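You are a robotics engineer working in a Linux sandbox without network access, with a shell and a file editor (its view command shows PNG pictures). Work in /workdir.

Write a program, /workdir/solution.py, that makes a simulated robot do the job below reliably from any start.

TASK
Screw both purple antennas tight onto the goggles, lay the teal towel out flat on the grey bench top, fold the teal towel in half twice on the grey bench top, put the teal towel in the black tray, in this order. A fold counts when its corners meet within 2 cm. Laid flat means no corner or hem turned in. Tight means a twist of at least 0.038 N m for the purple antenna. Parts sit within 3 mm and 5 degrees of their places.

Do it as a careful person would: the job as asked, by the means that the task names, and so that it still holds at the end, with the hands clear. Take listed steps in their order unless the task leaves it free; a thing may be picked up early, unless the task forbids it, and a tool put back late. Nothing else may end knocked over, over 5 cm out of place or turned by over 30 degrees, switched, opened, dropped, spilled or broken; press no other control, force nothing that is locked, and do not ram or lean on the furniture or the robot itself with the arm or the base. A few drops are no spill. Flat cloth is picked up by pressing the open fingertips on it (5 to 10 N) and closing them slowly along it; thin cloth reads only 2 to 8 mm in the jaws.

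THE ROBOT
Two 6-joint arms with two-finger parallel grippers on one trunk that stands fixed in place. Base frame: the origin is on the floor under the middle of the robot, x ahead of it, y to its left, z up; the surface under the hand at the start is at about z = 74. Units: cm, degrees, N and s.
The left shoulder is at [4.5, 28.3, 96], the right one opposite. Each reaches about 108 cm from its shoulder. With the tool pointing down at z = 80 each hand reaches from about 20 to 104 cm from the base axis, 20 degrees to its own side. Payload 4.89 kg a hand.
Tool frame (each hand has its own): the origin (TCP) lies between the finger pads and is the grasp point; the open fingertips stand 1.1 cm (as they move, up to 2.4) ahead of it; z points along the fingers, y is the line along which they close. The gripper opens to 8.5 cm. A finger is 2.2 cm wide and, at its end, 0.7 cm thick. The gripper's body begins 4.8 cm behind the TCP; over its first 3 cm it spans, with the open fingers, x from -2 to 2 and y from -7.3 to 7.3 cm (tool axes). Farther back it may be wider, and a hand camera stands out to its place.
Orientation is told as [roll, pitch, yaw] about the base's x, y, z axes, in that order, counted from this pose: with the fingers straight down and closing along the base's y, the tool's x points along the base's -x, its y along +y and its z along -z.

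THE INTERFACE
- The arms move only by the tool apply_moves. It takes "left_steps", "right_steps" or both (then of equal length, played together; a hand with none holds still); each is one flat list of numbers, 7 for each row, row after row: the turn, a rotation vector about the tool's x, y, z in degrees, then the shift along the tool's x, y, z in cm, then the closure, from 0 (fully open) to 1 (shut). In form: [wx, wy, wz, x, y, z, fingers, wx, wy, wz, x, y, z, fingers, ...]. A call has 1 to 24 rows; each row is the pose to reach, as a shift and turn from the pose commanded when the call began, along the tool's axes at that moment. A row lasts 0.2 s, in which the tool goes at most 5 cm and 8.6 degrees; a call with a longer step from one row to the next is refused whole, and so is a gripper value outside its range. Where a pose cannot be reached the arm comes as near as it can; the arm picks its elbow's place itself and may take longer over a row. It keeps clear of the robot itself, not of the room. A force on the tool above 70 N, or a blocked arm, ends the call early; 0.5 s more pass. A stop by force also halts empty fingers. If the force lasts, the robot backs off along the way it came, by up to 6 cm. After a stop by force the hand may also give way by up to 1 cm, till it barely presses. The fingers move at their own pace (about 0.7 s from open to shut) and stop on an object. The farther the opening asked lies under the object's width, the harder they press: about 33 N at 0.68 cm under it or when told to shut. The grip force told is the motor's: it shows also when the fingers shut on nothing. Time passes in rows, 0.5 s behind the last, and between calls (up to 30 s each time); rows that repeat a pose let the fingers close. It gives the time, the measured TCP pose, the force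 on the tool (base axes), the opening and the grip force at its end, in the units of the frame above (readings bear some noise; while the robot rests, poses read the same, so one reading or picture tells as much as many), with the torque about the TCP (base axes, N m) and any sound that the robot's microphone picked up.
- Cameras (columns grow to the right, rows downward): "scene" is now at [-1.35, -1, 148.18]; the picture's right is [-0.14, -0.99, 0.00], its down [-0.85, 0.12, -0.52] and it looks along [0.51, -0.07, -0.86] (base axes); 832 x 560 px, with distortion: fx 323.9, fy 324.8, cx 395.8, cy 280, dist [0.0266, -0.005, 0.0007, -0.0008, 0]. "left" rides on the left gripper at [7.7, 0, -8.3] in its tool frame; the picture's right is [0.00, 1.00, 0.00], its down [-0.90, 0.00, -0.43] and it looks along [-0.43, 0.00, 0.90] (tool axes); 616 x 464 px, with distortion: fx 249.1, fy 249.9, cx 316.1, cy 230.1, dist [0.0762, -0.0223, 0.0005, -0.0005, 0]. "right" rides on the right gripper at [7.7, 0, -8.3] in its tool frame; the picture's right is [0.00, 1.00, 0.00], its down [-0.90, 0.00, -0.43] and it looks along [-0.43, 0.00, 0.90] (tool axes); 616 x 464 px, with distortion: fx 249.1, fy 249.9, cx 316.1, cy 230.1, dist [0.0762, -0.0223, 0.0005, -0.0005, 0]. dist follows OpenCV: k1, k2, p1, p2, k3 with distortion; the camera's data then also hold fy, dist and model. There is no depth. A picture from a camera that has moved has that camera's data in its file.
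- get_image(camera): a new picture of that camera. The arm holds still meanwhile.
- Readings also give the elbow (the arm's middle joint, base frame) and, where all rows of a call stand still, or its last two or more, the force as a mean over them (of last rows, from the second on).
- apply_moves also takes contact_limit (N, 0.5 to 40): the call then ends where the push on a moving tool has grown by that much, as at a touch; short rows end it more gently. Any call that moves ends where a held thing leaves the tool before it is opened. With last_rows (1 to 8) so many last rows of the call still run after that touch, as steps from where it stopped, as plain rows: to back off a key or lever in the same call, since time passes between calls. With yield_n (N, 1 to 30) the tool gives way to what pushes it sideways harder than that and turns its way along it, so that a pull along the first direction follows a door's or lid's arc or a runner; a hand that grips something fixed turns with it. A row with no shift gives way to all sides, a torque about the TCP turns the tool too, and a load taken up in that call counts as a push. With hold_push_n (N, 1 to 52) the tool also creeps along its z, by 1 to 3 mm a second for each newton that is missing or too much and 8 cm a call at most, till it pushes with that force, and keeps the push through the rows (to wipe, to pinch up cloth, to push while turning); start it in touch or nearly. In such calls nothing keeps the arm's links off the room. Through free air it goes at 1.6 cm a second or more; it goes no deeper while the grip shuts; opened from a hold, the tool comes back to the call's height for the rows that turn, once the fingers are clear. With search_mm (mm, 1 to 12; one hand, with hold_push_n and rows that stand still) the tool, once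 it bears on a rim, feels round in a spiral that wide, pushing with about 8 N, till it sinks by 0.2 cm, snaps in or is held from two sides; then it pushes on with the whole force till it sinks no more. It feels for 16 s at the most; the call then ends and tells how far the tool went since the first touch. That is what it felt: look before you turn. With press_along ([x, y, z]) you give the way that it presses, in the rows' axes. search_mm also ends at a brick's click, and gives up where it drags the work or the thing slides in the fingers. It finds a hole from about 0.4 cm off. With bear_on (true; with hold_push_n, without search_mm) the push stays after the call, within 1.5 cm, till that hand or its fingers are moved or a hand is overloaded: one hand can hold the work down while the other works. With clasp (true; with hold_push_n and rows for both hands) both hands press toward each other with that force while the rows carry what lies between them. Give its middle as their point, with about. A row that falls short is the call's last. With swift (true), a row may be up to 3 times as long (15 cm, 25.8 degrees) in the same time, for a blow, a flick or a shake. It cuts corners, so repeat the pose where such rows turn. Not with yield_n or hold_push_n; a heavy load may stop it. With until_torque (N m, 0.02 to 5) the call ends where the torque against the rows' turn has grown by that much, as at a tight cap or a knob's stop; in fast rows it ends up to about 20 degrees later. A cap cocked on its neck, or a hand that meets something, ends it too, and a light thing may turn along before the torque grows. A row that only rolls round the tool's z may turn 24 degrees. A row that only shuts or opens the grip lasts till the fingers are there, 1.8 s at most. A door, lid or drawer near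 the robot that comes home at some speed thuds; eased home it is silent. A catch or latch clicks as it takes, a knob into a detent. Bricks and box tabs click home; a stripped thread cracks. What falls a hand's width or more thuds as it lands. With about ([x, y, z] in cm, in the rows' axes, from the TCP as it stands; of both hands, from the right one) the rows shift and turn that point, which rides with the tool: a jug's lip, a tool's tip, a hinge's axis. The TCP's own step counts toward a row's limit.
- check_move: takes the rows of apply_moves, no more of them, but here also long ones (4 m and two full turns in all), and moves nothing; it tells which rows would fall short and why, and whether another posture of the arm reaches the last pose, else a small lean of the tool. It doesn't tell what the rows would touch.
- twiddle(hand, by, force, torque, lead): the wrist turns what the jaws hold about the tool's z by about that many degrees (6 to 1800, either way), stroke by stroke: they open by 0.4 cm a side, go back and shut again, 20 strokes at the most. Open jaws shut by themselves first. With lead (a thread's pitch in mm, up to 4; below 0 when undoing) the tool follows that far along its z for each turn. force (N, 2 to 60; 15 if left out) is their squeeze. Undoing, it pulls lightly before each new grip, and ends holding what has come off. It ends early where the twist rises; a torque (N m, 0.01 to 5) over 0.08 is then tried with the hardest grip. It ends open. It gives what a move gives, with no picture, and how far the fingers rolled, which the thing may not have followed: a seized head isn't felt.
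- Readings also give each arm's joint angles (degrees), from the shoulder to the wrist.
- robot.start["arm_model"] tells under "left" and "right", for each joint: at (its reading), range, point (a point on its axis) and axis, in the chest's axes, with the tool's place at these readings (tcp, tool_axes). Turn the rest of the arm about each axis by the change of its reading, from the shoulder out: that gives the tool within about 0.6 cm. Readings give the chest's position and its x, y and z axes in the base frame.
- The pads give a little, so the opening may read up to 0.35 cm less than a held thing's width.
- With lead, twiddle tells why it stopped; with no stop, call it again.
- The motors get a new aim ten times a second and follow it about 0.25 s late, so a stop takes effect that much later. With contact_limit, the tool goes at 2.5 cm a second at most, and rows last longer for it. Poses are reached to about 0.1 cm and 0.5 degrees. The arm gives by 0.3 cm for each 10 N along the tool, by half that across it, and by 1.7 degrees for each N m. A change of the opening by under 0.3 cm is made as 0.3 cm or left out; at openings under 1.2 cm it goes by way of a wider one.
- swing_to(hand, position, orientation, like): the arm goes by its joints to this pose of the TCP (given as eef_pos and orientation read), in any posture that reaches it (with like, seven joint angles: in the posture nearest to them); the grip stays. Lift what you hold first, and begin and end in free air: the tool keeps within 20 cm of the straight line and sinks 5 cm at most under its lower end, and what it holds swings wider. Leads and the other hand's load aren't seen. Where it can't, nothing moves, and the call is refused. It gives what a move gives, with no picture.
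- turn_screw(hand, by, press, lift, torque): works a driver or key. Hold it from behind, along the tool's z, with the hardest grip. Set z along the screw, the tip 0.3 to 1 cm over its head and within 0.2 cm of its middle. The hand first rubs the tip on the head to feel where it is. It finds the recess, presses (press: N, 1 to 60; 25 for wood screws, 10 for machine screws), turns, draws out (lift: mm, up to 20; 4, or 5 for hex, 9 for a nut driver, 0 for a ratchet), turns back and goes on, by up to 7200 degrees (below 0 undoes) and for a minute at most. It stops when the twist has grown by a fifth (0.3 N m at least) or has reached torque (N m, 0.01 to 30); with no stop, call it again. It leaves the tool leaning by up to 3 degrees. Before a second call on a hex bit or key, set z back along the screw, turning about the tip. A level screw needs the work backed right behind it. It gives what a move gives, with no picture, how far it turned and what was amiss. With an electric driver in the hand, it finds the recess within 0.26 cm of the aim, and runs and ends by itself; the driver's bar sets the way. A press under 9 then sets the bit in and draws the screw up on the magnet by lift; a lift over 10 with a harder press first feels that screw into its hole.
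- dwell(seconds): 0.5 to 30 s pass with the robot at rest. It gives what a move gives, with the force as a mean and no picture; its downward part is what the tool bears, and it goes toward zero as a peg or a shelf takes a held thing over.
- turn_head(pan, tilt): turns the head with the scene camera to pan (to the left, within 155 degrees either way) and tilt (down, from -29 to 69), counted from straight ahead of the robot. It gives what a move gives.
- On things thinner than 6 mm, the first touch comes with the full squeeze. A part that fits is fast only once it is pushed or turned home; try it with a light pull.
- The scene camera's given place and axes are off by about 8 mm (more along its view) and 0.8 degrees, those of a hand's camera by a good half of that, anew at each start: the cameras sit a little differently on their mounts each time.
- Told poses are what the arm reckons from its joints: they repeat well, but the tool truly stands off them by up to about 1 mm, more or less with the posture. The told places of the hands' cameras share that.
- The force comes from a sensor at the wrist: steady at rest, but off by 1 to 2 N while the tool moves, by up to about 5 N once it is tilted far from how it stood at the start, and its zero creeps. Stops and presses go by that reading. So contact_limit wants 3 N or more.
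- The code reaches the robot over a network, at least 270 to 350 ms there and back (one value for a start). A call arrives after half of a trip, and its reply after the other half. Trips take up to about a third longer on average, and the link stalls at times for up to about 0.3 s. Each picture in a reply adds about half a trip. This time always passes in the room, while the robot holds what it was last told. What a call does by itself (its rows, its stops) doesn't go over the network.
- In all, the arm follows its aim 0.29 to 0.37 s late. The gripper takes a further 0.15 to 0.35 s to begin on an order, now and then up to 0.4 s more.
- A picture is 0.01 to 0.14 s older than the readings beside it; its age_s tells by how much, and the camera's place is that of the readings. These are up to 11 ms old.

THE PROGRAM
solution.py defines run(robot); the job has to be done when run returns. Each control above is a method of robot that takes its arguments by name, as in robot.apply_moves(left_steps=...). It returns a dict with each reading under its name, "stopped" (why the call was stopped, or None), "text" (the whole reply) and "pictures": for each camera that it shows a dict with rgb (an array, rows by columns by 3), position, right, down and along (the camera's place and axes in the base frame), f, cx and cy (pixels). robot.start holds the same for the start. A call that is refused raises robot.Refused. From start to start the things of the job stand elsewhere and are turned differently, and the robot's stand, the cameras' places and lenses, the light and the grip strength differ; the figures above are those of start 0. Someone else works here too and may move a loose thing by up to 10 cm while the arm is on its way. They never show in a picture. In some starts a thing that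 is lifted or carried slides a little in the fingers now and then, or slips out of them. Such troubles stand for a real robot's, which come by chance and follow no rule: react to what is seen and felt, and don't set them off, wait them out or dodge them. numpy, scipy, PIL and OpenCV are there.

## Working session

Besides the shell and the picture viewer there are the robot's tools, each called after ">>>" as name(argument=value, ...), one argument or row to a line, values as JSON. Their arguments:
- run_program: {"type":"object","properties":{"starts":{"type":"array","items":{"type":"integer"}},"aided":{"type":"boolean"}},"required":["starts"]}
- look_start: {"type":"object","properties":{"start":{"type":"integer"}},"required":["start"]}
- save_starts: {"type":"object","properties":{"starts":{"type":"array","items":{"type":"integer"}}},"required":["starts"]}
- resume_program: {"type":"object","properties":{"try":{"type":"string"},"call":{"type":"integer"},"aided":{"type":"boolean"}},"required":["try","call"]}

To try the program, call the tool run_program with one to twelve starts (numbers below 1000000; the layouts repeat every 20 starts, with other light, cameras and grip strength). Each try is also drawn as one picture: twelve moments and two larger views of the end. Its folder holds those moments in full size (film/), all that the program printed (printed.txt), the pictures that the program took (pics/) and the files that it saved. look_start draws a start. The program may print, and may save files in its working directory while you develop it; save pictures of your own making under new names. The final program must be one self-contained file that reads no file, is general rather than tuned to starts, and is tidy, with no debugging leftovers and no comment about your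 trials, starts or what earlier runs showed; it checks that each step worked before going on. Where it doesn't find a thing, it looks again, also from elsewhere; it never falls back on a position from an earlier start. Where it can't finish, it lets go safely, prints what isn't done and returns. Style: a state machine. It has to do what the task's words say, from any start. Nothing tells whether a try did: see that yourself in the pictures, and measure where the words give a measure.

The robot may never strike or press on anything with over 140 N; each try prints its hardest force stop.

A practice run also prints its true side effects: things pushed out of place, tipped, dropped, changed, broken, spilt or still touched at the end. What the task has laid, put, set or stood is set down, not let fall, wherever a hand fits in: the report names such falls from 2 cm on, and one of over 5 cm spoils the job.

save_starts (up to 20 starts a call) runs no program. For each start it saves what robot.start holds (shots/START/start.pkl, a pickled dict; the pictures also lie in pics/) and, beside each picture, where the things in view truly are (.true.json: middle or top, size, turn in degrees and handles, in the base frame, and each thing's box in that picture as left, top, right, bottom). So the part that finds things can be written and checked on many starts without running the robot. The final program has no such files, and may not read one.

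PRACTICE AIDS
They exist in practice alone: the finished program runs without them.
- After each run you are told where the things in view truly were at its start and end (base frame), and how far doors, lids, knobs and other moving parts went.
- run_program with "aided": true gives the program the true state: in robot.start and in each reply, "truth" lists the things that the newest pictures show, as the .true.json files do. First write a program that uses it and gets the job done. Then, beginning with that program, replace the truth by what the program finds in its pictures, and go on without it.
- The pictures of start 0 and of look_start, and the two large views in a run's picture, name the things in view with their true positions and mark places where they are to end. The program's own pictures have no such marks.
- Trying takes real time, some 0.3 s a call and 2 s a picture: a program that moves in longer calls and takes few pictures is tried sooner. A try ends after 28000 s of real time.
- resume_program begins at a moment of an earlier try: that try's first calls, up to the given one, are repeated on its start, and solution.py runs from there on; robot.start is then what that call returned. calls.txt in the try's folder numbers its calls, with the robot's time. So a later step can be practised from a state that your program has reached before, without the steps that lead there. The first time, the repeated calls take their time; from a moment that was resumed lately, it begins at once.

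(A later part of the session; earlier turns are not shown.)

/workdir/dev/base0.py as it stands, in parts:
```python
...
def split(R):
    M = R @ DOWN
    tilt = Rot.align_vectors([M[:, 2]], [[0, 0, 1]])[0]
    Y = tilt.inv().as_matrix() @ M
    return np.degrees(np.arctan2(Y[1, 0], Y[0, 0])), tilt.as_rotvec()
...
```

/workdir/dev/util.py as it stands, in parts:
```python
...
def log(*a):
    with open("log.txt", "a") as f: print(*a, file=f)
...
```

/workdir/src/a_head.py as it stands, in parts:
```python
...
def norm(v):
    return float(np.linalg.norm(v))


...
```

```bash
cd /workdir; cat > dev/sg.py <<'E'
import re,glob,sys,numpy as np
rows=[]
for f in sorted(glob.glob("runs/0[67][0-9]_start*/log.txt")):
    L=open(f).read().split("\n")
    for i,l in enumerate(L):
        if l.startswith("SGRIP"):
            def last(p):
                for j in range(i,-1,-1):
                    if L[j].startswith(p): return L[j]
                return ""
            def nxt(p):
                for j in range(i,min(i+8,len(L))):
                    if L[j].startswith(p): return L[j]
                return ""
            P=lambda s: np.array([[float(x) for x in m.split()] for m in re.findall(r"[CDBA]\(([^)]*)\)",s)])
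            f2,sg,st,en=P(last("FOLD2")),P(l),P(nxt("STOWED")),P(nxt("END"))
            if len(en)!=4 or len(f2)!=4: continue
            pr=last("  press"); pq=last("PQ")
            m=lambda a: max(np.linalg.norm(p[:2]-q[:2]) for p in a for q in a)
            print(f[5:8],f.split("start")[1][:3].strip("/l"),"F2 C%s m%.1f"%(f2[0,:2]-f2[1:,:2].mean(0).round(1),m(f2)) if 0 else "F2 C(%.1f %.1f) m%.1f"%(*(f2[0,:2]-f2[1:,:2].mean(0)),m(f2)),pr.strip()[6:],pq[9:12],pq[20:26],"z",sg[:,2],"st %.1f end %.1f"%(m(st),m(en)), "***" if m(en)>2 else "")
E
python3 dev/sg.py | tail -95; sed -n '/STATE retrieve/,/STATE recover/p' runs/073_start306/log.txt | cut -c1-900 | head; head -3 runs/073_start306/log.txt | cut -c1-200
```

```text
069 11 F2 C(-0.1 -0.2) m1.6 ['-0.25 4.8'] 0 4 w 1.25 z [3.  3.9 4.5 6.5] st 2.1 end 2.2 ***
069 13 F2 C(-0.8 -0.5) m1.3 ['-0.33 4.0'] 0 4 w 1.08 z [2.7 4.2 5.8 8. ] st 1.2 end 1.8 
069 13 F2 C(-0.8 -0.5) m1.3 ['-0.22 3.6'] 0 4 w 1.32 z [4.5 4.2 6.  5.9] st 1.1 end 5.0 ***
069 3 F2 C(-0.7 0.3) m1.5 ['-0.27 4.2'] 0 4 w 1.03 z [3.3 4.5 6.2 7.5] st 1.5 end 1.8 
069 3 F2 C(-0.7 0.3) m1.5 ['-0.22 2.8'] 0 4 w 1.40 z [2.8 4.2 5.5 6.8] st 1.5 end 2.0 ***
069 5 F2 C(-1.2 0.2) m1.9 ['-0.22 3.5'] 0 4 w 0.89 z [2.7 3.  6.5 4.8] st 1.5 end 2.1 ***
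069 5 F2 C(-1.2 0.2) m1.9 ['-0.23 3.0'] 0 4 w 1.40 z [3.2 4.3 6.3 5. ] st 2.2 end 1.6 
069 6 F2 C(-0.9 0.2) m1.6 ['-0.20 3.6'] 0 4 w 1.08 z [2.9 5.1 7.2 8.3] st 1.1 end 1.2 
069 7 F2 C(-0.7 -0.2) m1.0 ['-0.19 3.9'] 0 4 w 1.00 z [2.7 4.1 4.9 6.7] st 1.1 end 0.9 
069 7 F2 C(-0.7 -0.2) m1.0 ['-0.19 3.3'] 0 4 w 1.48 z [2.4 5.  6.9 7.5] st 1.0 end 2.5 ***
069 8 F2 C(-0.9 -0.5) m1.8 ['-0.20 3.9'] 0 4 w 0.88 z [3.  3.6 5.2 7.5] st 2.1 end 1.6 
069 8 F2 C(-0.9 -0.5) m1.8 ['-0.22 3.0'] 0 4 w 0.88 z [2.8 4.6 4.9 8.1] st 1.5 end 1.5 
069 8 F2 C(-0.9 -0.5) m1.8 ['-0.20 4.2'] 0 4 w 1.27 z [2.5 4.9 4.8 8. ] st 3.1 end 2.7 ***
070 0 F2 C(-1.0 0.1) m1.5 ['-0.23 3.3'] 0 4 w 1.36 z [3.  4.8 5.9 6.7] st 2.3 end 1.8 
070 0 F2 C(-1.0 0.1) m1.5 ['-0.34 5.7'] 0 4 w 1.48 z [4.  4.6 5.7 5.8] st 2.2 end 2.0 ***
070 0 F2 C(-1.0 0.1) m1.5 ['-0.22 2.9'] 0 4 w 1.51 z [3.9 4.3 5.9 4.8] st 2.5 end 3.0 ***
070 10 F2 C(-0.6 -0.0) m1.3 ['-0.22 4.0'] 0 4 w 0.91 z [2.7 3.6 5.6 4.3] st 1.1 end 2.2 ***
070 10 F2 C(-0.6 -0.0) m1.3 ['-0.17 4.1'] 0 4 w 1.09 z [2.7 3.3 5.6 6.3] st 2.1 end 1.7 
070 10 F2 C(-0.6 -0.0) m1.3 ['-0.22 3.9'] 0 4 w 1.27 z [2.6 5.3 5.1 6.5] st 1.9 end 2.7 ***
070 11 F2 C(-0.1 0.0) m1.3 ['-0.33 4.8'] 0 4 w 1.05 z [3.2 4.2 4.9 5.4] st 1.3 end 1.4 
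070 11 F2 C(-0.1 0.0) m1.3 ['-0.23 3.9'] 0 4 w 1.33 z [3.1 4.4 6.5 6.1] st 1.3 end 1.3 
070 11 F2 C(-0.1 0.0) m1.3 ['-0.25 6.0'] 0 4 w 1.21 z [3.  4.1 5.6 7.3] st 1.6 end 1.5 
070 13 F2 C(0.2 0.1) m2.0 ['-0.20 3.0'] 0 4 w 1.08 z [2.9 6.5 6.5 6.2] st 1.5 end 2.2 ***
070 3 F2 C(-0.5 0.2) m1.2 ['-0.39 4.2'] 0 4 w 1.08 z [3.2 4.2 4.6 6.7] st 1.4 end 1.6 
070 3 F2 C(-0.5 0.2) m1.2 ['-0.20 3.1'] 0 4 w 1.12 z [3.  4.  4.8 7.4] st 1.4 end 1.7 
070 3 F2 C(-0.5 0.2) m1.2 ['-0.22 3.6'] 0 4 w 1.08 z [2.8 5.7 5.4 6.3] st 1.9 end 2.3 ***
070 5 F2 C(-0.0 0.2) m1.7 ['-0.38 4.1'] 0 4 w 1.24 z [4.5 5.3 6.6 6.7] st 1.6 end 1.4 
070 5 F2 C(-0.0 0.2) m1.7 ['-0.33 5.3'] 0 4 w 1.43 z [3.8 4.8 6.4 6.1] st 1.7 end 4.0 ***
070 5 F2 C(-0.0 0.2) m1.7 ['-0.33 4.3'] 0 4 w 1.49 z [4.1 4.2 5.4 4.3] st 2.5 end 3.7 ***
070 6 F2 C(-0.5 -0.4) m1.3 ['-0.15 3.7'] 0 4 w 1.08 z [2.9 3.6 7.4 7.7] st 1.5 end 1.5 
070 6 F2 C(-0.5 -0.4) m1.3 ['-0.20 4.1'] 0 4 w 1.56 z [2.9 5.9 7.5 8. ] st 1.2 end 2.2 ***
070 6 F2 C(-0.5 -0.4) m1.3 ['-0.22 4.0'] 0 4 w 1.47 z [2.3 4.6 5.4 6.3] st 1.9 end 2.1 ***
070 7 F2 C(-1.2 -0.5) m1.6 ['-0.38 5.4'] 0 4 w 1.05 z [2.5 3.6 4.1 4.4] st 1.6 end 2.1 ***
070 7 F2 C(-1.2 -0.5) m1.6 ['-0.25 3.9'] 0 4 w 1.27 z [4.3 4.3 5.6 7.7] st 1.4 end 3.9 ***
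070 7 F2 C(-1.2 -0.5) m1.6 ['-0.25 3.7'] 0 4 w 1.45 z [3.  3.  4.3 6.5] st 2.7 end 3.3 ***
071 10 F2 C(-0.2 -0.1) m0.8 ['0.60 5.9'] 0 1 w 0.23 z [0.3 1.1 1.7 2.2] st 2.7 end 2.7 ***
071 10 F2 C(-0.2 -0.1) m0.8 ['0.60 4.6'] 0 1 w 0.23 z [0.3 5.  6.  4.8] st 15.1 end 16.3 ***
071 13 F2 C(-0.1 -0.1) m1.0 ['0.60 4.6'] 0 1 w 0.24 z [0.5 1.1 1.7 2.2] st 3.7 end 3.7 ***
071 13 F2 C(-0.1 -0.1) m1.0 ['0.60 4.8'] 0 1 w 0.24 z [0.7 4.4 5.1 2.7] st 15.2 end 17.2 ***
071 13 F2 C(-0.1 -0.1) m1.0 ['0.60 6.9'] 0 1 w 0.24 z [0.3 0.9 1.6 0.3] st 21.9 end 21.9 ***
071 16 F2 C(0.9 -0.2) m2.5 ['0.60 6.3'] 0 1 w 0.24 z [2.2 2.8 5.  5.6] st 2.9 end 2.9 ***
071 16 F2 C(0.9 -0.2) m2.5 ['0.60 4.4'] 0 1 w 0.24 z [0.3 0.4 1.6 2.3] st 5.8 end 5.8 ***
071 16 F2 C(0.9 -0.2) m2.5 ['0.60 9.0'] 0 1 w 0.24 z [0.3 1.8 4.5 3.3] st 16.2 end 16.4 ***
071 16 F2 C(0.9 -0.2) m2.5 ['0.60 5.3'] 0 1 w 0.24 z [0.6 1.3 1.6 0.6] st 23.7 end 23.7 ***
071 17 F2 C(0.1 -0.0) m2.5 ['0.60 4.6'] 0 1 w 0.20 z [0.3 0.8 1.6 2. ] st 3.3 end 3.2 ***
071 17 F2 C(0.1 -0.0) m2.5 ['0.60 5.2'] 0 1 w 0.20 z [0.4 4.3 5.2 3.6] st 19.4 end 21.5 ***
071 17 F2 C(0.1 -0.0) m2.5 ['0.60 7.4'] 0 1 w 0.20 z [0.3 0.4 1.2 0.8] st 16.5 end 16.6 ***
071 3 F2 C(-0.2 -0.3) m2.4 ['0.60 4.9'] 0 1 w 0.16 z [0.7 1.9 5.3 4.8] st 10.3 end 10.6 ***
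071 3 F2 C(-0.2 -0.3) m2.4 ['0.60 4.8'] 0 1 w 0.16 z [0.7 0.3 0.4 0.8] st 9.4 end 9.3 ***
071 3 F2 C(-0.2 -0.3) m2.4 ['0.25 5.2'] 0 1 w 0.16 z [0.3 0.3 2.6 2.5] st 10.0 end 12.2 ***
071 5 F2 C(0.0 -0.2) m2.3 ['0.60 4.6'] 0 1 w 0.19 z [0.8 4.6 5.8 4.9] st 13.9 end 15.1 ***
071 6 F2 C(-0.9 -0.6) m1.3 ['0.48 4.6'] 0 1 w 0.45 z [0.3 0.6 1.1 2.9] st 3.0 end 3.0 ***
071 6 F2 C(-0.9 -0.6) m1.3 ['0.60 5.0'] 0 1 w 0.45 z [0.3 4.9 3.3 4. ] st 20.7 end 22.8 ***
071 7 F2 C(-0.8 0.4) m1.7 ['0.60 4.7'] 0 1 w 0.28 z [0.3 1.9 4.6 7.7] st 17.3 end 17.7 ***
072 208 F2 C(-0.0 -0.2) m1.5 ['-0.37 4.7'] 0 4 w 1.12 z [2.1 3.3 5.1 6.6] st 2.0 end 1.4 
072 208 F2 C(-0.0 -0.2) m1.5 ['-0.19 3.7'] 0 4 w 1.48 z [2.8 4.6 4.9 6.1] st 1.7 end 4.0 ***
072 209 F2 C(-0.1 0.2) m1.6 ['-0.36 4.1'] 0 4 w 0.96 z [3.2 5.9 6.1 5.3] st 1.2 end 1.5 
072 209 F2 C(-0.1 0.2) m1.6 ['-0.23 3.8'] 0 4 w 1.47 z [4.  6.2 6.4 6.7] st 2.1 end 1.5 
072 210 F2 C(-0.7 -0.3) m1.2 ['-0.09 4.8'] 0 4 w 1.00 z [2.8 5.1 5.5 6.3] st 0.8 end 1.5 
072 210 F2 C(-0.7 -0.3) m1.2 ['-0.19 4.1'] 0 4 w 1.48 z [3.6 5.3 5.6 6.9] st 1.5 end 1.8 
072 211 F2 C(0.9 -0.4) m1.9 ['-0.23 3.8'] 0 4 w 1.07 z [3.6 3.8 3.3 7. ] st 1.8 end 1.1 
072 211 F2 C(0.9 -0.4) m1.9 ['-0.22 3.7'] 0 4 w 1.05 z [4.  4.8 4.7 8.3] st 2.0 end 1.1 
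072 211 F2 C(0.9 -0.4) m1.9 ['-0.21 4.2'] 0 4 w 1.15 z [4.6 4.9 5.6 9.1] st 1.9 end 1.6 
072 212 F2 C(-0.5 -0.1) m0.6 ['-0.22 3.0'] 0 4 w 1.31 z [2.8 4.3 6.4 6.4] st 1.8 end 1.1 
072 212 F2 C(-0.5 -0.1) m0.6 ['-0.23 3.9'] 0 4 w 1.34 z [3.5 5.1 7.2 8.2] st 1.8 end 1.0 
072 213 F2 C(0.1 -0.4) m2.2 ['-0.23 3.7'] 0 4 w 1.15 z [2.9 4.3 6.3 5.7] st 2.6 end 1.6 
072 213 F2 C(0.1 -0.4) m2.2 ['-0.21 4.1'] 0 4 w 1.15 z [2.8 4.  6.3 8.6] st 1.4 end 2.3 ***
072 214 F2 C(-0.5 1.0) m2.4 ['-0.24 3.7'] 0 4 w 1.03 z [2.9 3.9 4.4 6.5] st 1.9 end 1.5 
072 214 F2 C(-0.5 1.0) m2.4 ['-0.25 3.8'] 0 4 w 1.22 z [3.3 4.2 6.2 8.5] st 1.8 end 1.3 
072 215 F2 C(-0.4 -0.3) m1.1 ['-0.35 4.5'] 0 4 w 1.05 z [2.5 4.4 5.2 8. ] st 0.7 end 0.8 
072 215 F2 C(-0.4 -0.3) m1.1 ['-0.23 2.7'] 0 4 w 1.24 z [3.4 4.5 5.  7.1] st 1.3 end 1.4 
072 217 F2 C(-0.7 -0.1) m1.0 ['0.00 3.9'] 0 4 w 1.04 z [2.3 3.4 4.1 5.7] st 1.2 end 1.0 
072 217 F2 C(-0.7 -0.1) m1.0 ['-0.24 3.2'] 0 4 w 1.24 z [2.6 3.8 5.  6.3] st 1.4 end 1.3 
072 218 F2 C(-0.9 -0.1) m2.1 ['-0.36 3.1'] 0 4 w 1.16 z [2.8 4.  4.6 6.8] st 2.2 end 2.3 ***
072 219 F2 C(-0.1 -0.2) m0.8 ['-0.20 3.8'] 0 4 w 1.08 z [4.1 4.2 5.4 7. ] st 1.1 end 1.2 
073 300 F2 C(-0.6 -0.4) m1.1 ['-0.22 3.4'] 0 4 w 1.23 z [2.7 4.8 5.4 6.5] st 1.5 end 1.7 
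073 301 F2 C(1.0 0.5) m1.6 ['-0.14 3.3'] 0 4 w 1.16 z [4.2 3.5 7.  7.5] st 1.9 end 1.3 
073 302 F2 C(0.4 -0.2) m3.2 ['-0.36 4.6'] 0 4 w 0.97 z [2.7 5.  6.1 7. ] st 3.9 end 2.9 ***
073 302 F2 C(-0.9 -0.7) m1.5 ['-0.41 3.9'] 0 4 w 0.99 z [2.7 4.2 5.2 6.8] st 0.9 end 1.8 
073 303 F2 C(-0.2 -0.4) m0.6 ['-0.18 4.1'] 0 4 w 1.29 z [3.  5.3 6.4 6.8] st 1.4 end 2.3 ***
073 303 F2 C(-0.7 -0.1) m1.3 ['-0.32 5.3'] 0 4 w 1.12 z [3.5 3.2 3.8 8. ] st 1.2 end 1.6 
073 303 F2 C(-0.6 -0.3) m0.8 ['-0.20 3.4'] 0 4 w 1.19 z [3.6 5.2 6.7 8.1] st 1.7 end 1.8 
073 304 F2 C(-1.2 -0.1) m1.4 ['-0.41 4.4'] 0 4 w 1.03 z [2.7 4.2 4.7 5.1] st 25.5 end 24.8 ***
073 304 F2 C(-0.5 -0.0) m1.1 ['-0.20 4.1'] 0 4 w 0.97 z [3.6 4.5 6.1 8. ] st 1.6 end 1.0 
073 305 F2 C(0.3 0.6) m1.1 ['-0.23 2.9'] 0 4 w 1.15 z [3.7 4.6 5.4 8.1] st 2.7 end 2.1 ***
073 305 F2 C(-0.8 -0.5) m1.3 ['-0.36 4.1'] 0 4 w 1.33 z [3.8 4.4 5.9 6.3] st 1.3 end 1.3 
073 306 F2 C(-1.1 -0.3) m1.3 ['-0.23 4.2'] 0 4 w 1.23 z [4.6 4.4 5.3 6.4] st 1.8 end 1.2 
073 307 F2 C(-1.1 -0.5) m1.7 ['-0.33 5.0'] 0 4 w 0.88 z [2.8 2.8 6.1 7.4] st 2.3 end 4.5 ***
073 307 F2 C(-0.5 0.1) m0.7 ['-0.16 4.8'] 0 4 w 1.00 z [2.5 3.3 4.9 5.8] st 11.7 end 11.7 ***
073 307 F2 C(0.4 -0.1) m2.1 ['-0.23 2.8'] 0 4 w 1.04 z [2.9 3.6 5.8 6.9] st 1.5 end 0.8 
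073 312 F2 C(-0.6 -0.3) m1.1 ['-0.22 3.0'] 0 4 w 1.22 z [3.  4.3 5.3 8.2] st 2.1 end 1.3 
073 315 F2 C(1.1 -0.0) m2.4 ['-0.22 3.6'] 0 4 w 1.00 z [3.7 4.1 4.3 5.5] st 2.4 end 2.1 ***
073 316 F2 C(-0.9 -0.0) m1.1 ['0.00 4.6'] 0 4 w 0.87 z [2.2 4.  5.6 6. ] st 1.1 end 2.3 ***
073 316 F2 C(-0.5 0.0) m1.2 ['-0.37 4.2'] 0 4 w 1.09 z [4.5 5.1 5.9 6.9] st 1.3 end 0.8 
073 319 F2 C(0.1 0.1) m2.6 ['-0.36 4.3'] 0 4 w 1.09 z [3.3 4.7 5.3 7.1] st 1.9 end 1.6 
STATE retrieve t 337
STOP the arm fell short t: 354.1 | left_eef_pos: [39.99, 59.9, 104.12] | left_orientation: [0.0, 0.0, 0.0] | left_ft_force: [0.6, -0.4, 0.6] | left_torque: [0.06, 0.09, 0.03] | left_gripper_width: 8.5 | left_grasp_force: 0.0 | left_joint angles: [-48.2, -16.8, 0.0, 119.1, 102.3, 90.0, -48.2] | left_elbow: [-1.7, 32.4, 136.7] | right_eef_pos: [32.67, -40.73, 79.52] | right_orientation: [0.2, -0.1, -0.1] | right_ft_force: [0.4, 0.3, 0.8] | right_torque: [-0.03, 0.04, 0.04] | right_gripper_width: 6.51 | right_grasp_force: 0.1 | right_joint angles: [-27.6, -7.8, 0.0, 159.1, 151.3, 89.8, -27.6] | right_elbow: [1.2, -38.69, 138.1] | right hand out of reach, approached as far as the arm can: row 7 (row 7: the arm would meet the robot's body; short by 0.4 cm and 0.0 degrees) | right joints allow a turn about the tool's z of: [200.0, -140.0] | chest position: [0.0, -0.01, 96.02] | chest axes: [[1
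SETBACK the towel is not in the fingers t 359.4 [39.99, 59.9, 104.13] [0.0, 0.0, 0.0] F [0.0, -0.6, 0.0] w 8.50 gf 0.1  t 359.4 [32.66, -40.56, 120.38] [-0.1, -0.3, -0.1] F [0.2, 0.8, -0.8] w 0.00 gf 29.5  [([56.4, -17.9, 74.8], -121.0, 87), ([54.5, -13.9, 74.8], -132.0, 87), ([35.1, -13.2, 76.6], -1.0, 0)] ([[29.2, -48.5, 75.6], [29.3, -48.3, 76.6], [30.1, -49.1, 75.5], [29.6, -48.1, 75.0]], 0.24, 78.5)
STATE recover t 359
STATE prepare t 1
mount left [-0.76  0.22  0.02  0.08  0.02 -0.52] 0.5666666666666667
mount right [ 0.2   0.08 -0.02  0.06  0.06  0.45] 0.55
```

```bash
cd /workdir; cat src/e_site.py; cat dev/ringlib.py
```

```text
# ---------------------------------------------------------------- seeing the bench and what stands on it

def share(values):
    """The mean of values, of which those out of sight count as nought."""
    return float(np.mean(np.nan_to_num(values)))


class Goggles:
    """The goggles, known by their two studs; bare holds those that bear no antenna."""

    def __init__(self, studs, bare):
        self.studs, self.bare = studs, bare
        self.along = unit(studs[1] - studs[0])
        self.forward = heading(azimuth(self.along) - 90.0)
        self.middle = (studs[0] + studs[1]) / 2 - STUD_FORWARD * self.forward

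    def outline(self, angles=np.arange(0, 360, 9), margin=0.0):
        angles = np.radians(angles)[:, None]
        return (self.middle + (GOGGLES_LONG / 2 + margin) * np.cos(angles) * self.along
                + (GOGGLES_SHORT / 2 + margin) * np.sin(angles) * self.forward)


def find_goggles(view, z):
    """Two studs, bare or capped, that stand on white with a black strap behind them."""
    capped = view.places("purple", z + SEATED_FOOT + CAP_OVER_FOOT - 0.2)
    bare = [place for place in view.places("gold", z + STUD_TOP - 0.5) if all(norm(place - c) > 1.6 for c in capped)]
    ring = np.array([heading(angle) for angle in range(0, 360, 20)])
    on_white = [(place, is_bare) for places, is_bare in ((bare, True), (capped, False)) for place in places
                if share(view.look_up(view.light > 1.2 * view.grey, place + 1.3 * ring, z + GOGGLES_TOP)) > 0.4]
    black, best, least = view.blackness(), None, 0.45
    for pair in itertools.permutations(on_white, 2):
        if abs(norm(pair[0][0] - pair[1][0]) - STUD_GAP) < 1.2:
            goggles = Goggles([place for place, _ in pair], [place for place, is_bare in pair if is_bare])
            strap = np.array([goggles.outline(np.arange(215, 326, 5), margin) for margin in np.arange(-1.6, 0.7, 0.25)])
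            merit = share(np.nan_to_num(view.look_up(black, strap, z + 2.5)).max(axis=0))
            if merit > least:
                best, least = goggles, merit
    return best


def tray_rim(middle, bearing, margin=0.0):
    """Points along the four sides of the tray's rim."""
    run = np.linspace(-0.9, 0.9, 25)[:, None]
    along, across = (TRAY_LONG / 2 + margin) * heading(bearing), (TRAY_SHORT / 2 + margin) * heading(bearing + 90.0)
    return middle + np.array([along + run * across, across + run * along, -along + run * across, -across + run * along])


def find_tray(view, z):
    """The middle and the bearing of the black rectangle that the tray's rim draws."""
    cell, black = 0.5, view.blackness()
    places = grid(view.position[:2] + (8.0, 0.0), 50.0, cell)
    plan = np.nan_to_num(view.look_up(black, places, z + TRAY_HEIGHT)).astype(np.float32)
    guesses = []
    for bearing in range(-90, 90, 3):
        kernel = np.zeros((91, 91), np.float32)
        for margin, weight in ((-0.2, 0.01), (0.9, -0.006)):
            np.add.at(kernel, tuple(np.round(tray_rim(0.0, bearing, margin).reshape(-1, 2).T / cell).astype(int) + 45), weight)
        fit = cv2.filter2D(plan, -1, kernel, borderType=cv2.BORDER_CONSTANT)
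        guesses.append((fit.max(), *places.reshape(-1, 2)[fit.argmax()], bearing))
    _, *middle, bearing = max(guesses)
    sides = sorted(map(share, view.look_up(black, tray_rim(middle, bearing, -0.2), z + TRAY_HEIGHT)))
    return (np.array(middle), float(bearing)) if sides[1] > 0.55 and max(guesses)[0] > 0.33 else None


def find_front(view, z, behind):
    """The x, short of a place on the bench, at which the floor gives way to the lighter top all along."""
    places = grid(behind + (-34.0, 18.0), 32.0, 0.25)
    plan = view.look_up(np.log(view.light), places, z)
    steps = np.median(np.nan_to_num(plan[4:] - plan[:-4]), axis=1)
    k = int(np.argmax(ndimage.uniform_filter1d(steps, 3)))
    return float(places[k + 2, 0, 0]) if steps[k] > 0.12 else None


def find_paint(view, name, z):
    """The places that a large thing of this paint covers."""
    places = grid(view.position[:2], 60.0, 0.5)
    return places[ndimage.binary_opening(view.look_up(view.paint(name), places, z + 1.8) > 0.5, np.ones((4, 4)))]


def find_caps(view, z, goggles):
    """The places of the antennas that are not on the goggles."""
    return [view.on_plane(spot, z + CAP_WIDTH / 2)[0] for spot in view.spots("purple", 20)
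            if all(norm(view.on_plane(spot, z + SEATED_FOOT + CAP_OVER_FOOT)[0] - stud) > 1.6 for stud in goggles.studs)]


class Site:
    """Finds the bench and the things that stand on it, and the lane that they leave for the towel."""

    LOOKOUTS = ((37, -20), (52, -40), (66, -25), (42, 0), (42, -55), (62, -55), (62, 0), (80, -25), (32, -15))

    def __init__(self, arms):
        self.arms, self.z = arms, BENCH_ABOUT
        self.parking = {LEFT: (40.0, 60.0), RIGHT: (45.0, -28.0)}

    def views(self, near=None, height=33.0):
        """The right hand's pictures, first of a likely place, then from one lookout after the other."""
        arms = self.arms
        for place in ([] if near is None else [near]) + list(self.LOOKOUTS):
            pose = arms.upright(RIGHT, at(place, self.z + height), 0.0, 0.0 if arms.holds(RIGHT) else JAW_MAX)
            risen = arms.aim[RIGHT].but(at(arms.aim[RIGHT].position, max(arms.aim[RIGHT].position[2], self.z + 14.0)))
            arms.move({RIGHT: [risen, pose]})
            yield arms.view(RIGHT)

    def search(self, what, find, near=None, height=33.0):
        for view in self.views(near, height):
            found = find(view)
            if found is not None:
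                return found
        raise Setback(what + " cannot be seen")

    def survey(self):
        goggles = front = tray = None
        wood = teal = np.zeros((0, 2))
        caps = []
        for count, view in enumerate(self.views()):
            goggles, tray = goggles or find_goggles(view, self.z), tray or find_tray(view, self.z)
            if goggles:
                front = front or find_front(view, self.z, goggles.middle)
                wood = max(wood, [place for place in find_paint(view, "wood", self.z) if norm(place - goggles.middle) < 40.0], key=len)
                teal = max(teal, find_paint(view, "teal", self.z), key=len)
                caps = max(caps, find_caps(view, self.z, goggles), key=len)
            if goggles and front and tray and (count > 1 or len(wood) > 100 and len(caps) >= len(goggles.bare)):
                break
        else:
            raise Setback("the goggles, the tray or the bench's edge cannot be seen")
        self.goggles, self.front, (self.tray, self.tray_heading) = goggles, front, tray
        self.wood, self.teal, self.caps = wood, teal, caps
        self.near = max(front + 3.5, 37.0)
        self.right = max(self.obstacles()[:, 1].max() + 10.0, -8.0)
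        self.parking[RIGHT] = (45.0, min(-28.0, self.right - 35.0))

    def find_tray_again(self):
        """Look at the tray from right above it."""
        self.tray, self.tray_heading = self.search("the tray", lambda view: find_tray(view, self.z), self.tray - (1.0, 0.0))

    def in_tray(self, places):
        inside = np.abs((places - self.tray) @ np.array([heading(self.tray_heading), heading(self.tray_heading + 90.0)]).T)
        return bool(np.all(inside < (TRAY_LONG / 2 + 0.5, TRAY_SHORT / 2 + 0.5)))

    def obstacles(self):
        return np.vstack([self.goggles.outline(), *self.wood, *tray_rim(self.tray, self.tray_heading)])

    def clearance(self, place):
        return float(np.linalg.norm(self.obstacles() - place, axis=1).min())

    def free_spot(self):
        """A place behind the other things at which the right hand has room to lean to either side."""
        others = np.vstack([self.obstacles(), self.teal, *self.caps])
        spots = [np.array([self.front + depth, self.tray[1] + aside]) for depth in range(36, 56, 2) for aside in range(0, 26, 2)]
        spots = [spot for spot in spots if self.arms.reaches(RIGHT, at(spot + (3.0, 0.0), self.z + 16.0))]
        if not spots:
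            raise Setback("no free place of the bench is within reach")
        return max(spots, key=lambda spot: min(np.linalg.norm(others - spot, axis=1).min(), 10.0)
                   - 0.05 * norm(spot - self.goggles.middle))

    def feel_top(self, place):
        """Learn the bench's height by touching it."""
        arms = self.arms
        above = arms.upright(RIGHT, at(place, self.z + 14.0), 0.0, 0.0)
        arms.move({RIGHT: [above, above.but(at(place, self.z + TIP_SHUT + 2.0))]})
        touched = arms.touch(RIGHT, 4.0)
        z = arms.measured(RIGHT).position[2] - TIP_SHUT
        arms.move({RIGHT: above})
        if not touched:
            raise Setback("the bench's top was not felt")
        self.z = z
import sys, glob, pickle, numpy as np, cv2
sys.path.insert(0, "/workdir")
src = "".join(open(f).read() for f in sorted(glob.glob("/workdir/src/[a-e]_*.py")))
exec(src)
def load(f):
    d = pickle.load(open(f, "rb"))
    d["V"] = [View(dict(v["pic"], rgb=cv2.imdecode(v["png"], 1)), d["mount"]) for v in d["views"]]
    d["st"] = [v["st"] for v in d["views"]]
    return d
```

```bash
cd /workdir; grep -hE "^(FOLD1|START|FOLD2|END)" runs/073_start*/log.txt | cut -c1-118 | head -100; grep -n "def dump_ring" -A14 dev/util.py
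```

```text
FOLD1 Ln(-0.8 21.1 0.7) Lf(-1.3 20.1 0.3) Rn(0.7 -21.1 1.3) Rf(1.1 -22.9 0.5) m44.0 (0.52, 76.0)
START C(-1.7 -0.1 0.3) D(-0.7 0.5 0.7) B(-42.9 -0.1 1.3) A(-44.7 0.2 0.5) max 44.0 (0.52, 76.0) F 0.4
FOLD2 C(-0.8 -0.8 0.3) D(0.1 -0.2 0.7) B(-0.3 -0.6 1.1) A(-0.4 -0.5 2.4) max 1.0 (0.26, 78.1) F 0.9
END C(-0.1 1.6 0.7) D(0.8 2.8 1.2) B(0.7 2.6 1.7) A(0.9 3.0 2.7) max 1.7 (0.25, 78.4) F 0.3
FOLD1 Ln(-0.3 21.0 0.3) Lf(-1.0 20.0 0.3) Rn(0.8 -21.4 0.9) Rf(0.9 -23.0 0.3) m44.0 (0.53, 75.8)
START C(-0.7 0.6 0.3) D(-1.7 -0.1 0.3) B(-43.1 0.6 0.9) A(-44.7 0.7 0.3) max 44.0 (0.53, 75.8) F 0.6
FOLD2 C(0.3 0.0 0.4) D(-0.6 -0.7 0.3) B(-0.3 -0.4 1.6) A(-1.3 -0.3 2.3) max 1.6 (0.26, 77.9) F 2.1
END C(0.8 2.0 2.7) D(0.4 1.9 1.1) B(0.2 1.4 4.4) A(-0.5 2.1 5.4) max 1.3 (0.23, 79.6) F 0.4
FOLD1 Ln(1.1 20.9 1.1) Lf(0.8 20.7 0.3) Rn(-0.5 -21.2 1.0) Rf(-0.5 -22.7 0.3) m43.6 (0.52, 76.0)
START C(-0.6 -0.4 0.3) D(-0.4 -0.1 1.1) B(-42.5 -0.1 1.0) A(-44.0 -0.0 0.3) max 43.6 (0.52, 76.0) F 0.8
FOLD2 C(-0.3 -0.8 0.3) D(-0.1 -0.6 1.1) B(0.6 -0.5 1.7) A(-2.6 -0.7 2.5) max 3.2 (0.27, 77.0) F 0.6
END C(0.2 2.3 0.7) D(0.6 1.9 1.2) B(1.1 2.0 2.8) A(-1.8 2.1 4.1) max 2.9 (0.23, 78.9) F 1.0
FOLD1 Ln(-1.4 21.0 0.5) Lf(-2.3 19.7 0.3) Rn(1.6 -20.8 1.3) Rf(2.0 -22.8 0.7) m43.9 (0.52, 76.0)
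START C(-1.5 -1.0 0.3) D(-0.3 -0.0 0.5) B(-42.2 -0.1 1.3) A(-44.2 0.1 0.7) max 43.9 (0.52, 76.0) F 0.5
FOLD2 C(-0.6 -1.0 0.3) D(0.5 -0.0 0.8) B(0.1 -0.7 1.1) A(0.4 -0.2 2.7) max 1.4 (0.26, 77.8) F 0.6
END C(-0.9 1.0 0.7) D(-0.1 1.8 0.7) B(0.1 1.9 1.4) A(0.3 2.3 2.3) max 1.8 (0.23, 78.3) F 2.1
FOLD1 Ln(-0.2 21.0 0.8) Lf(-0.5 20.5 0.3) Rn(0.9 -21.2 0.9) Rf(0.6 -22.9 0.3) m43.9 (0.52, 75.9)
START C(-1.4 0.2 0.3) D(-0.9 0.6 0.8) B(-43.1 0.5 0.9) A(-44.8 0.1 0.3) max 43.9 (0.52, 75.9) F 1.0
FOLD2 C(-0.4 -0.6 0.3) D(0.1 -0.2 0.7) B(-0.3 -0.2 1.8) A(-0.4 -0.3 2.4) max 0.6 (0.26, 77.7) F 0.9
END C(-2.4 -0.0 0.7) D(-1.1 0.8 0.7) B(-1.0 1.0 1.5) A(-0.5 1.3 2.3) max 2.4 (0.21, 79.5) F 1.1
FOLD1 Ln(-0.1 21.1 0.7) Lf(-0.5 20.3 0.4) Rn(0.2 -21.2 1.4) Rf(0.4 -22.8 0.6) m43.9 (0.52, 76.1)
START C(-1.7 0.0 0.4) D(-0.9 0.5 0.7) B(-43.2 0.0 1.4) A(-44.8 0.2 0.6) max 43.9 (0.52, 76.1) F 1.0
FOLD2 C(-0.5 -0.6 0.3) D(0.1 -0.1 0.5) B(0.8 -0.5 0.9) A(-0.3 -0.9 2.1) max 1.3 (0.26, 77.8) F 1.1
END C(-1.0 0.9 0.7) D(-0.4 1.3 0.8) B(0.1 2.1 0.9) A(0.1 1.2 3.0) max 1.6 (0.22, 78.8) F 1.1
FOLD1 Ln(0.1 20.9 1.0) Lf(-0.1 20.5 0.3) Rn(0.8 -21.1 1.3) Rf(0.4 -22.8 0.6) m43.7 (0.52, 76.0)
START C(-1.4 0.3 0.3) D(-1.0 0.5 1.0) B(-43.0 0.7 1.3) A(-44.7 0.3 0.6) max 43.7 (0.52, 76.0) F 1.8
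FOLD2 C(-0.5 -0.6 0.3) D(-0.1 -0.4 0.8) B(0.2 -0.2 1.3) A(0.2 -0.4 2.7) max 0.8 (0.26, 78.3) F 0.9
END C(-0.7 0.6 0.7) D(0.2 1.8 1.3) B(0.2 2.1 1.9) A(0.5 2.0 2.5) max 1.8 (0.24, 78.6) F 1.3
FOLD1 Ln(0.3 21.2 0.7) Lf(-0.1 19.8 0.3) Rn(-1.2 -20.5 1.1) Rf(-1.5 -22.9 0.4) m44.1 (0.53, 76.3)
START C(-1.8 -0.3 0.3) D(-0.4 0.0 0.7) B(-42.1 0.1 1.1) A(-44.6 -0.1 0.4) max 44.1 (0.53, 76.3) F 0.4
FOLD2 C(-0.9 -0.4 0.3) D(0.4 0.1 0.8) B(0.2 -0.5 1.3) A(0.4 -0.5 1.9) max 1.4 (0.26, 77.3) F 0.9
END C(-13.7 22.1 3.7) D(-0.2 1.5 0.7) B(-0.1 1.4 1.3) A(-0.5 1.2 1.8) max 24.7 (0.26, 80.2) F 0.5
FOLD1 Ln(0.8 21.0 0.7) Lf(0.5 20.3 0.3) Rn(-0.3 -21.2 0.9) Rf(-0.2 -22.8 0.8) m43.8 (0.53, 76.1)
START C(-1.4 0.5 0.3) D(-0.7 0.8 0.7) B(-43.0 0.3 0.9) A(-44.6 0.4 0.8) max 43.8 (0.53, 76.1) F 0.8
FOLD2 C(-0.6 -0.5 0.3) D(0.0 -0.1 0.7) B(0.3 -0.4 1.3) A(-0.7 -0.9 1.6) max 1.1 (0.26, 78.4) F 2.0
END C(0.4 1.6 0.7) D(-0.3 1.1 0.8) B(-0.0 1.3 1.9) A(-0.5 1.2 2.8) max 0.9 (0.23, 78.6) F 1.2
FOLD1 Ln(0.1 20.8 0.9) Lf(0.9 20.7 0.3) Rn(-0.7 -20.6 1.3) Rf(-1.0 -22.6 0.3) m43.4 (0.52, 76.1)
START C(-0.8 0.4 0.3) D(-0.7 -0.4 0.9) B(-42.1 0.4 1.3) A(-44.1 0.2 0.3) max 43.4 (0.52, 76.1) F 0.8
FOLD2 C(-0.5 0.1 0.3) D(-0.5 -0.7 0.8) B(-0.6 -0.8 1.4) A(-1.4 -0.1 4.2) max 1.0 (0.26, 78.4) F 0.7
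END C(0.2 0.8 2.0) D(-0.0 0.4 2.6) B(-0.8 -0.2 2.5) A(-1.4 -0.6 3.9) max 2.1 (0.24, 78.4) F 0.8
FOLD1 Ln(-0.2 21.0 0.9) Lf(-1.1 19.9 0.3) Rn(0.4 -20.9 1.1) Rf(0.3 -22.9 0.9) m43.9 (0.52, 76.1)
START C(-1.6 -0.6 0.3) D(-0.5 0.3 0.9) B(-42.4 0.1 1.1) A(-44.4 -0.0 0.9) max 43.9 (0.52, 76.1) F 0.6
FOLD2 C(-0.4 -0.9 0.3) D(0.5 0.1 1.1) B(0.2 -0.6 1.5) A(0.5 -0.8 2.2) max 1.4 (0.26, 77.9) F 0.7
END C(-0.1 0.8 0.7) D(1.1 1.3 1.1) B(1.0 1.2 1.7) A(0.6 1.1 2.3) max 1.3 (0.24, 78.2) F 0.7
FOLD1 Ln(-1.4 21.2 0.9) Lf(-2.2 20.0 0.6) Rn(1.3 -21.0 1.4) Rf(1.7 -22.8 0.9) m44.1 (0.52, 75.8)
START C(-1.6 -0.0 0.6) D(-0.4 0.9 0.9) B(-42.7 0.1 1.4) A(-44.5 0.4 0.9) max 44.1 (0.52, 75.8) F 1.0
FOLD2 C(-0.4 -0.8 0.3) D(0.4 0.2 0.6) B(0.9 -0.8 0.9) A(0.8 -0.8 2.2) max 1.3 (0.27, 77.6) F 0.8
END C(-1.1 -0.5 1.6) D(-0.5 0.5 1.0) B(-0.2 0.1 1.6) A(-0.3 0.3 2.7) max 1.2 (0.24, 78.6) F 0.5
FOLD1 Ln(0.9 21.1 1.0) Lf(0.7 20.2 0.3) Rn(-0.5 -21.1 0.9) Rf(-0.5 -22.8 0.7) m43.9 (0.52, 75.9)
START C(-1.4 0.4 0.3) D(-0.4 0.6 1.0) B(-42.7 0.9 0.9) A(-44.4 1.0 0.7) max 43.9 (0.52, 75.9) F 0.6
FOLD2 C(-0.6 -0.3 0.3) D(0.3 -0.1 0.9) B(1.1 -0.0 1.3) A(0.2 0.8 2.1) max 1.7 (0.27, 77.7) F 0.6
END C(-2.9 -0.2 0.9) D(0.1 1.3 0.9) B(0.9 2.1 1.3) A(0.4 2.9 2.0) max 4.5 (0.27, 77.7) F 0.7
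FOLD1 Ln(1.3 21.0 0.8) Lf(1.3 20.4 0.3) Rn(-0.7 -21.3 1.0) Rf(-0.8 -22.8 0.3) m43.9 (0.52, 76.1)
START C(-1.1 0.5 0.3) D(-0.5 0.4 0.8) B(-42.9 0.9 1.0) A(-44.4 0.8 0.3) max 43.9 (0.52, 76.1) F 1.1
FOLD2 C(-0.5 -0.3 0.3) D(0.0 -0.4 0.8) B(0.2 -0.5 1.5) A(-0.3 -0.2 2.3) max 0.7 (0.26, 77.2) F 1.7
END C(-10.8 -2.6 0.7) D(0.1 1.2 1.7) B(0.1 1.1 2.4) A(0.2 1.5 4.7) max 11.7 (0.24, 79.3) F 1.2
FOLD1 Ln(1.0 20.9 1.1) Lf(0.7 20.5 0.3) Rn(-0.2 -21.1 1.0) Rf(-0.3 -22.8 0.3) m43.7 (0.52, 75.9)
START C(-0.8 0.4 0.3) D(-0.4 0.7 1.1) B(-42.4 0.8 1.0) A(-44.1 0.8 0.3) max 43.7 (0.52, 75.9) F 1.0
FOLD2 C(-0.3 -0.5 0.3) D(0.0 -0.2 1.2) B(-0.2 -0.1 2.1) A(-2.0 -0.8 2.0) max 2.1 (0.26, 78.3) F 1.6
END C(-0.3 1.3 0.8) D(-0.1 1.4 2.1) B(0.2 1.9 2.9) A(-0.5 1.7 4.1) max 0.8 (0.23, 79.1) F 1.4
FOLD1 Ln(-0.1 21.1 0.9) Lf(-0.1 20.4 0.3) Rn(0.4 -21.1 0.9) Rf(0.2 -22.8 0.3) m43.9 (0.51, 75.8)
START C(-1.5 0.5 0.3) D(-0.8 0.5 0.9) B(-43.0 0.7 0.9) A(-44.7 0.5 0.3) max 43.9 (0.51, 75.8) F 0.9
FOLD2 C(-0.6 -0.3 0.3) D(-0.0 -0.2 0.8) B(0.5 -0.2 1.6) A(-1.7 -0.5 2.6) max 2.2 (0.25, 77.9) F 2.4
FOLD1 Ln(-0.4 20.8 0.5) Lf(-0.9 20.2 0.3) Rn(0.9 -21.2 1.2) Rf(1.2 -22.9 0.3) m43.7 (0.52, 75.9)
START C(-1.5 0.3 0.3) D(-0.9 0.8 0.5) B(-42.9 0.1 1.2) A(-44.7 0.4 0.3) max 43.7 (0.52, 75.9) F 0.7
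FOLD2 C(-0.6 -0.7 0.3) D(0.0 -0.1 0.5) B(0.4 -0.9 1.1) A(-0.4 -0.2 2.6) max 1.1 (0.27, 77.0) F 2.2
END C(-0.1 2.8 0.7) D(0.9 2.7 0.7) B(0.6 1.7 2.0) A(0.3 1.9 4.2) max 1.3 (0.24, 78.7) F 0.4
FOLD1 Ln(-1.7 19.7 1.1) Lf(-1.3 20.3 0.7) Rn(0.1 -21.2 1.3) Rf(0.4 -22.2 0.5) m42.5 (0.52, 76.2)
START C(0.1 -0.1 0.7) D(-0.4 -0.6 1.1) B(-41.4 -0.5 1.3) A(-42.4 -0.2 0.5) max 42.5 (0.52, 76.2) F 0.5
FOLD2 C(0.1 -0.2 0.8) D(-0.4 -0.6 1.1) B(-0.2 -0.1 1.6) A(-2.3 0.2 2.3) max 2.5 (0.27, 78.2) F 0.9
END C(0.5 2.3 0.7) D(-0.6 1.1 1.0) B(0.4 2.2 2.3) A(-1.6 2.0 3.4) max 2.1 (0.23, 78.6) F 0.6
FOLD1 Ln(-0.4 20.8 0.6) Lf(-0.7 20.1 0.3) Rn(0.8 -21.3 0.9) Rf(0.9 -23.0 0.6) m43.8 (0.52, 76.0)
START C(-1.2 0.1 0.3) D(-0.6 0.4 0.6) B(-42.7 0.3 0.9) A(-44.4 0.3 0.6) max 43.8 (0.52, 76.0) F 0.5
FOLD2 C(-0.4 -0.5 0.3) D(0.3 -0.1 0.7) B(0.7 -0.5 1.2) A(0.4 -0.8 1.7) max 1.1 (0.27, 77.1) F 0.6
END C(-0.1 0.9 0.7) D(1.0 2.1 1.2) B(1.4 2.6 1.5) A(1.0 2.1 2.6) max 2.3 (0.25, 77.6) F 0.7
FOLD1 Ln(0.3 20.9 0.5) Lf(-0.3 20.2 0.3) Rn(0.2 -21.2 1.3) Rf(0.2 -22.8 0.7) m43.7 (0.53, 76.0)
START C(-1.3 0.0 0.3) D(-0.6 0.6 0.5) B(-42.7 0.4 1.3) A(-44.3 0.4 0.7) max 43.7 (0.53, 76.0) F 0.6
FOLD2 C(-0.4 -0.5 0.3) D(0.2 0.1 0.5) B(0.4 -0.6 0.9) A(-0.3 -1.0 2.0) max 1.2 (0.26, 77.7) F 0.8
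END C(-1.1 0.3 1.6) D(-1.2 0.0 2.7) B(-0.7 0.4 3.0) A(-1.4 0.1 4.4) max 0.8 (0.23, 79.1) F 0.3
FOLD1 Ln(0.2 21.0 1.0) Lf(0.3 20.5 0.3) Rn(-0.4 -21.1 1.2) Rf(0.0 -22.4 0.3) m43.4 (0.52, 76.1)
START C(-1.3 0.2 0.3) D(-0.8 0.1 1.0) B(-42.9 -0.3 1.2) A(-44.2 0.1 0.3) max 43.4 (0.52, 76.1) F 1.2
FOLD2 C(-0.7 -0.5 0.3) D(-0.3 -0.6 1.1) B(0.3 -0.8 1.7) A(-2.3 -0.3 2.7) max 2.6 (0.27, 76.7) F 1.0
END C(0.0 0.6 0.7) D(0.0 0.7 1.8) B(-0.3 0.1 2.2) A(-1.4 1.3 3.0) max 1.6 (0.26, 77.7) F 0.8
40:def dump_ring(W, hand, views, tip, sides, layers, tips):
41-    est = max((norm((a - b)[:2]) for a, b in itertools.combinations(tips, 2)), default=0.0)
42-    c = corners_now(W.arms) if tw(W.arms) else np.zeros((4, 3)); c = c[np.argsort(np.linalg.norm(c[:, :2] - tip, axis=1))[:layers]]
43-    log("GAP", hand, layers, "views", len(views), "tips", len(tips), "est %.2f true %.2f" % (est, spatial.distance.pdist(c[:, :2]).max()), "t", W.arms.reading["t"])
44-    RINGS.append(1)
45-    pickle.dump(dict(views=[dict(png=cv2.imencode(".png", v.rgb)[1], pic=dict(f=v.lens[0, 0], fy=v.lens[1, 1], cx=v.lens[0, 2], cy=v.lens[1, 2], dist=v.dist, position=v.position, right=v.axes[:, 0], down=v.axes[:, 1], along=v.axes[:, 2]), st=(0, 0, 90.0)) for v in views],
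46-        mount=None, tip=tip, sides=sides, way=sides[1], corners=c, tag=hand + str(layers), z=W.site.z), open("ring%d.pkl" % len(RINGS), "wb"))
```

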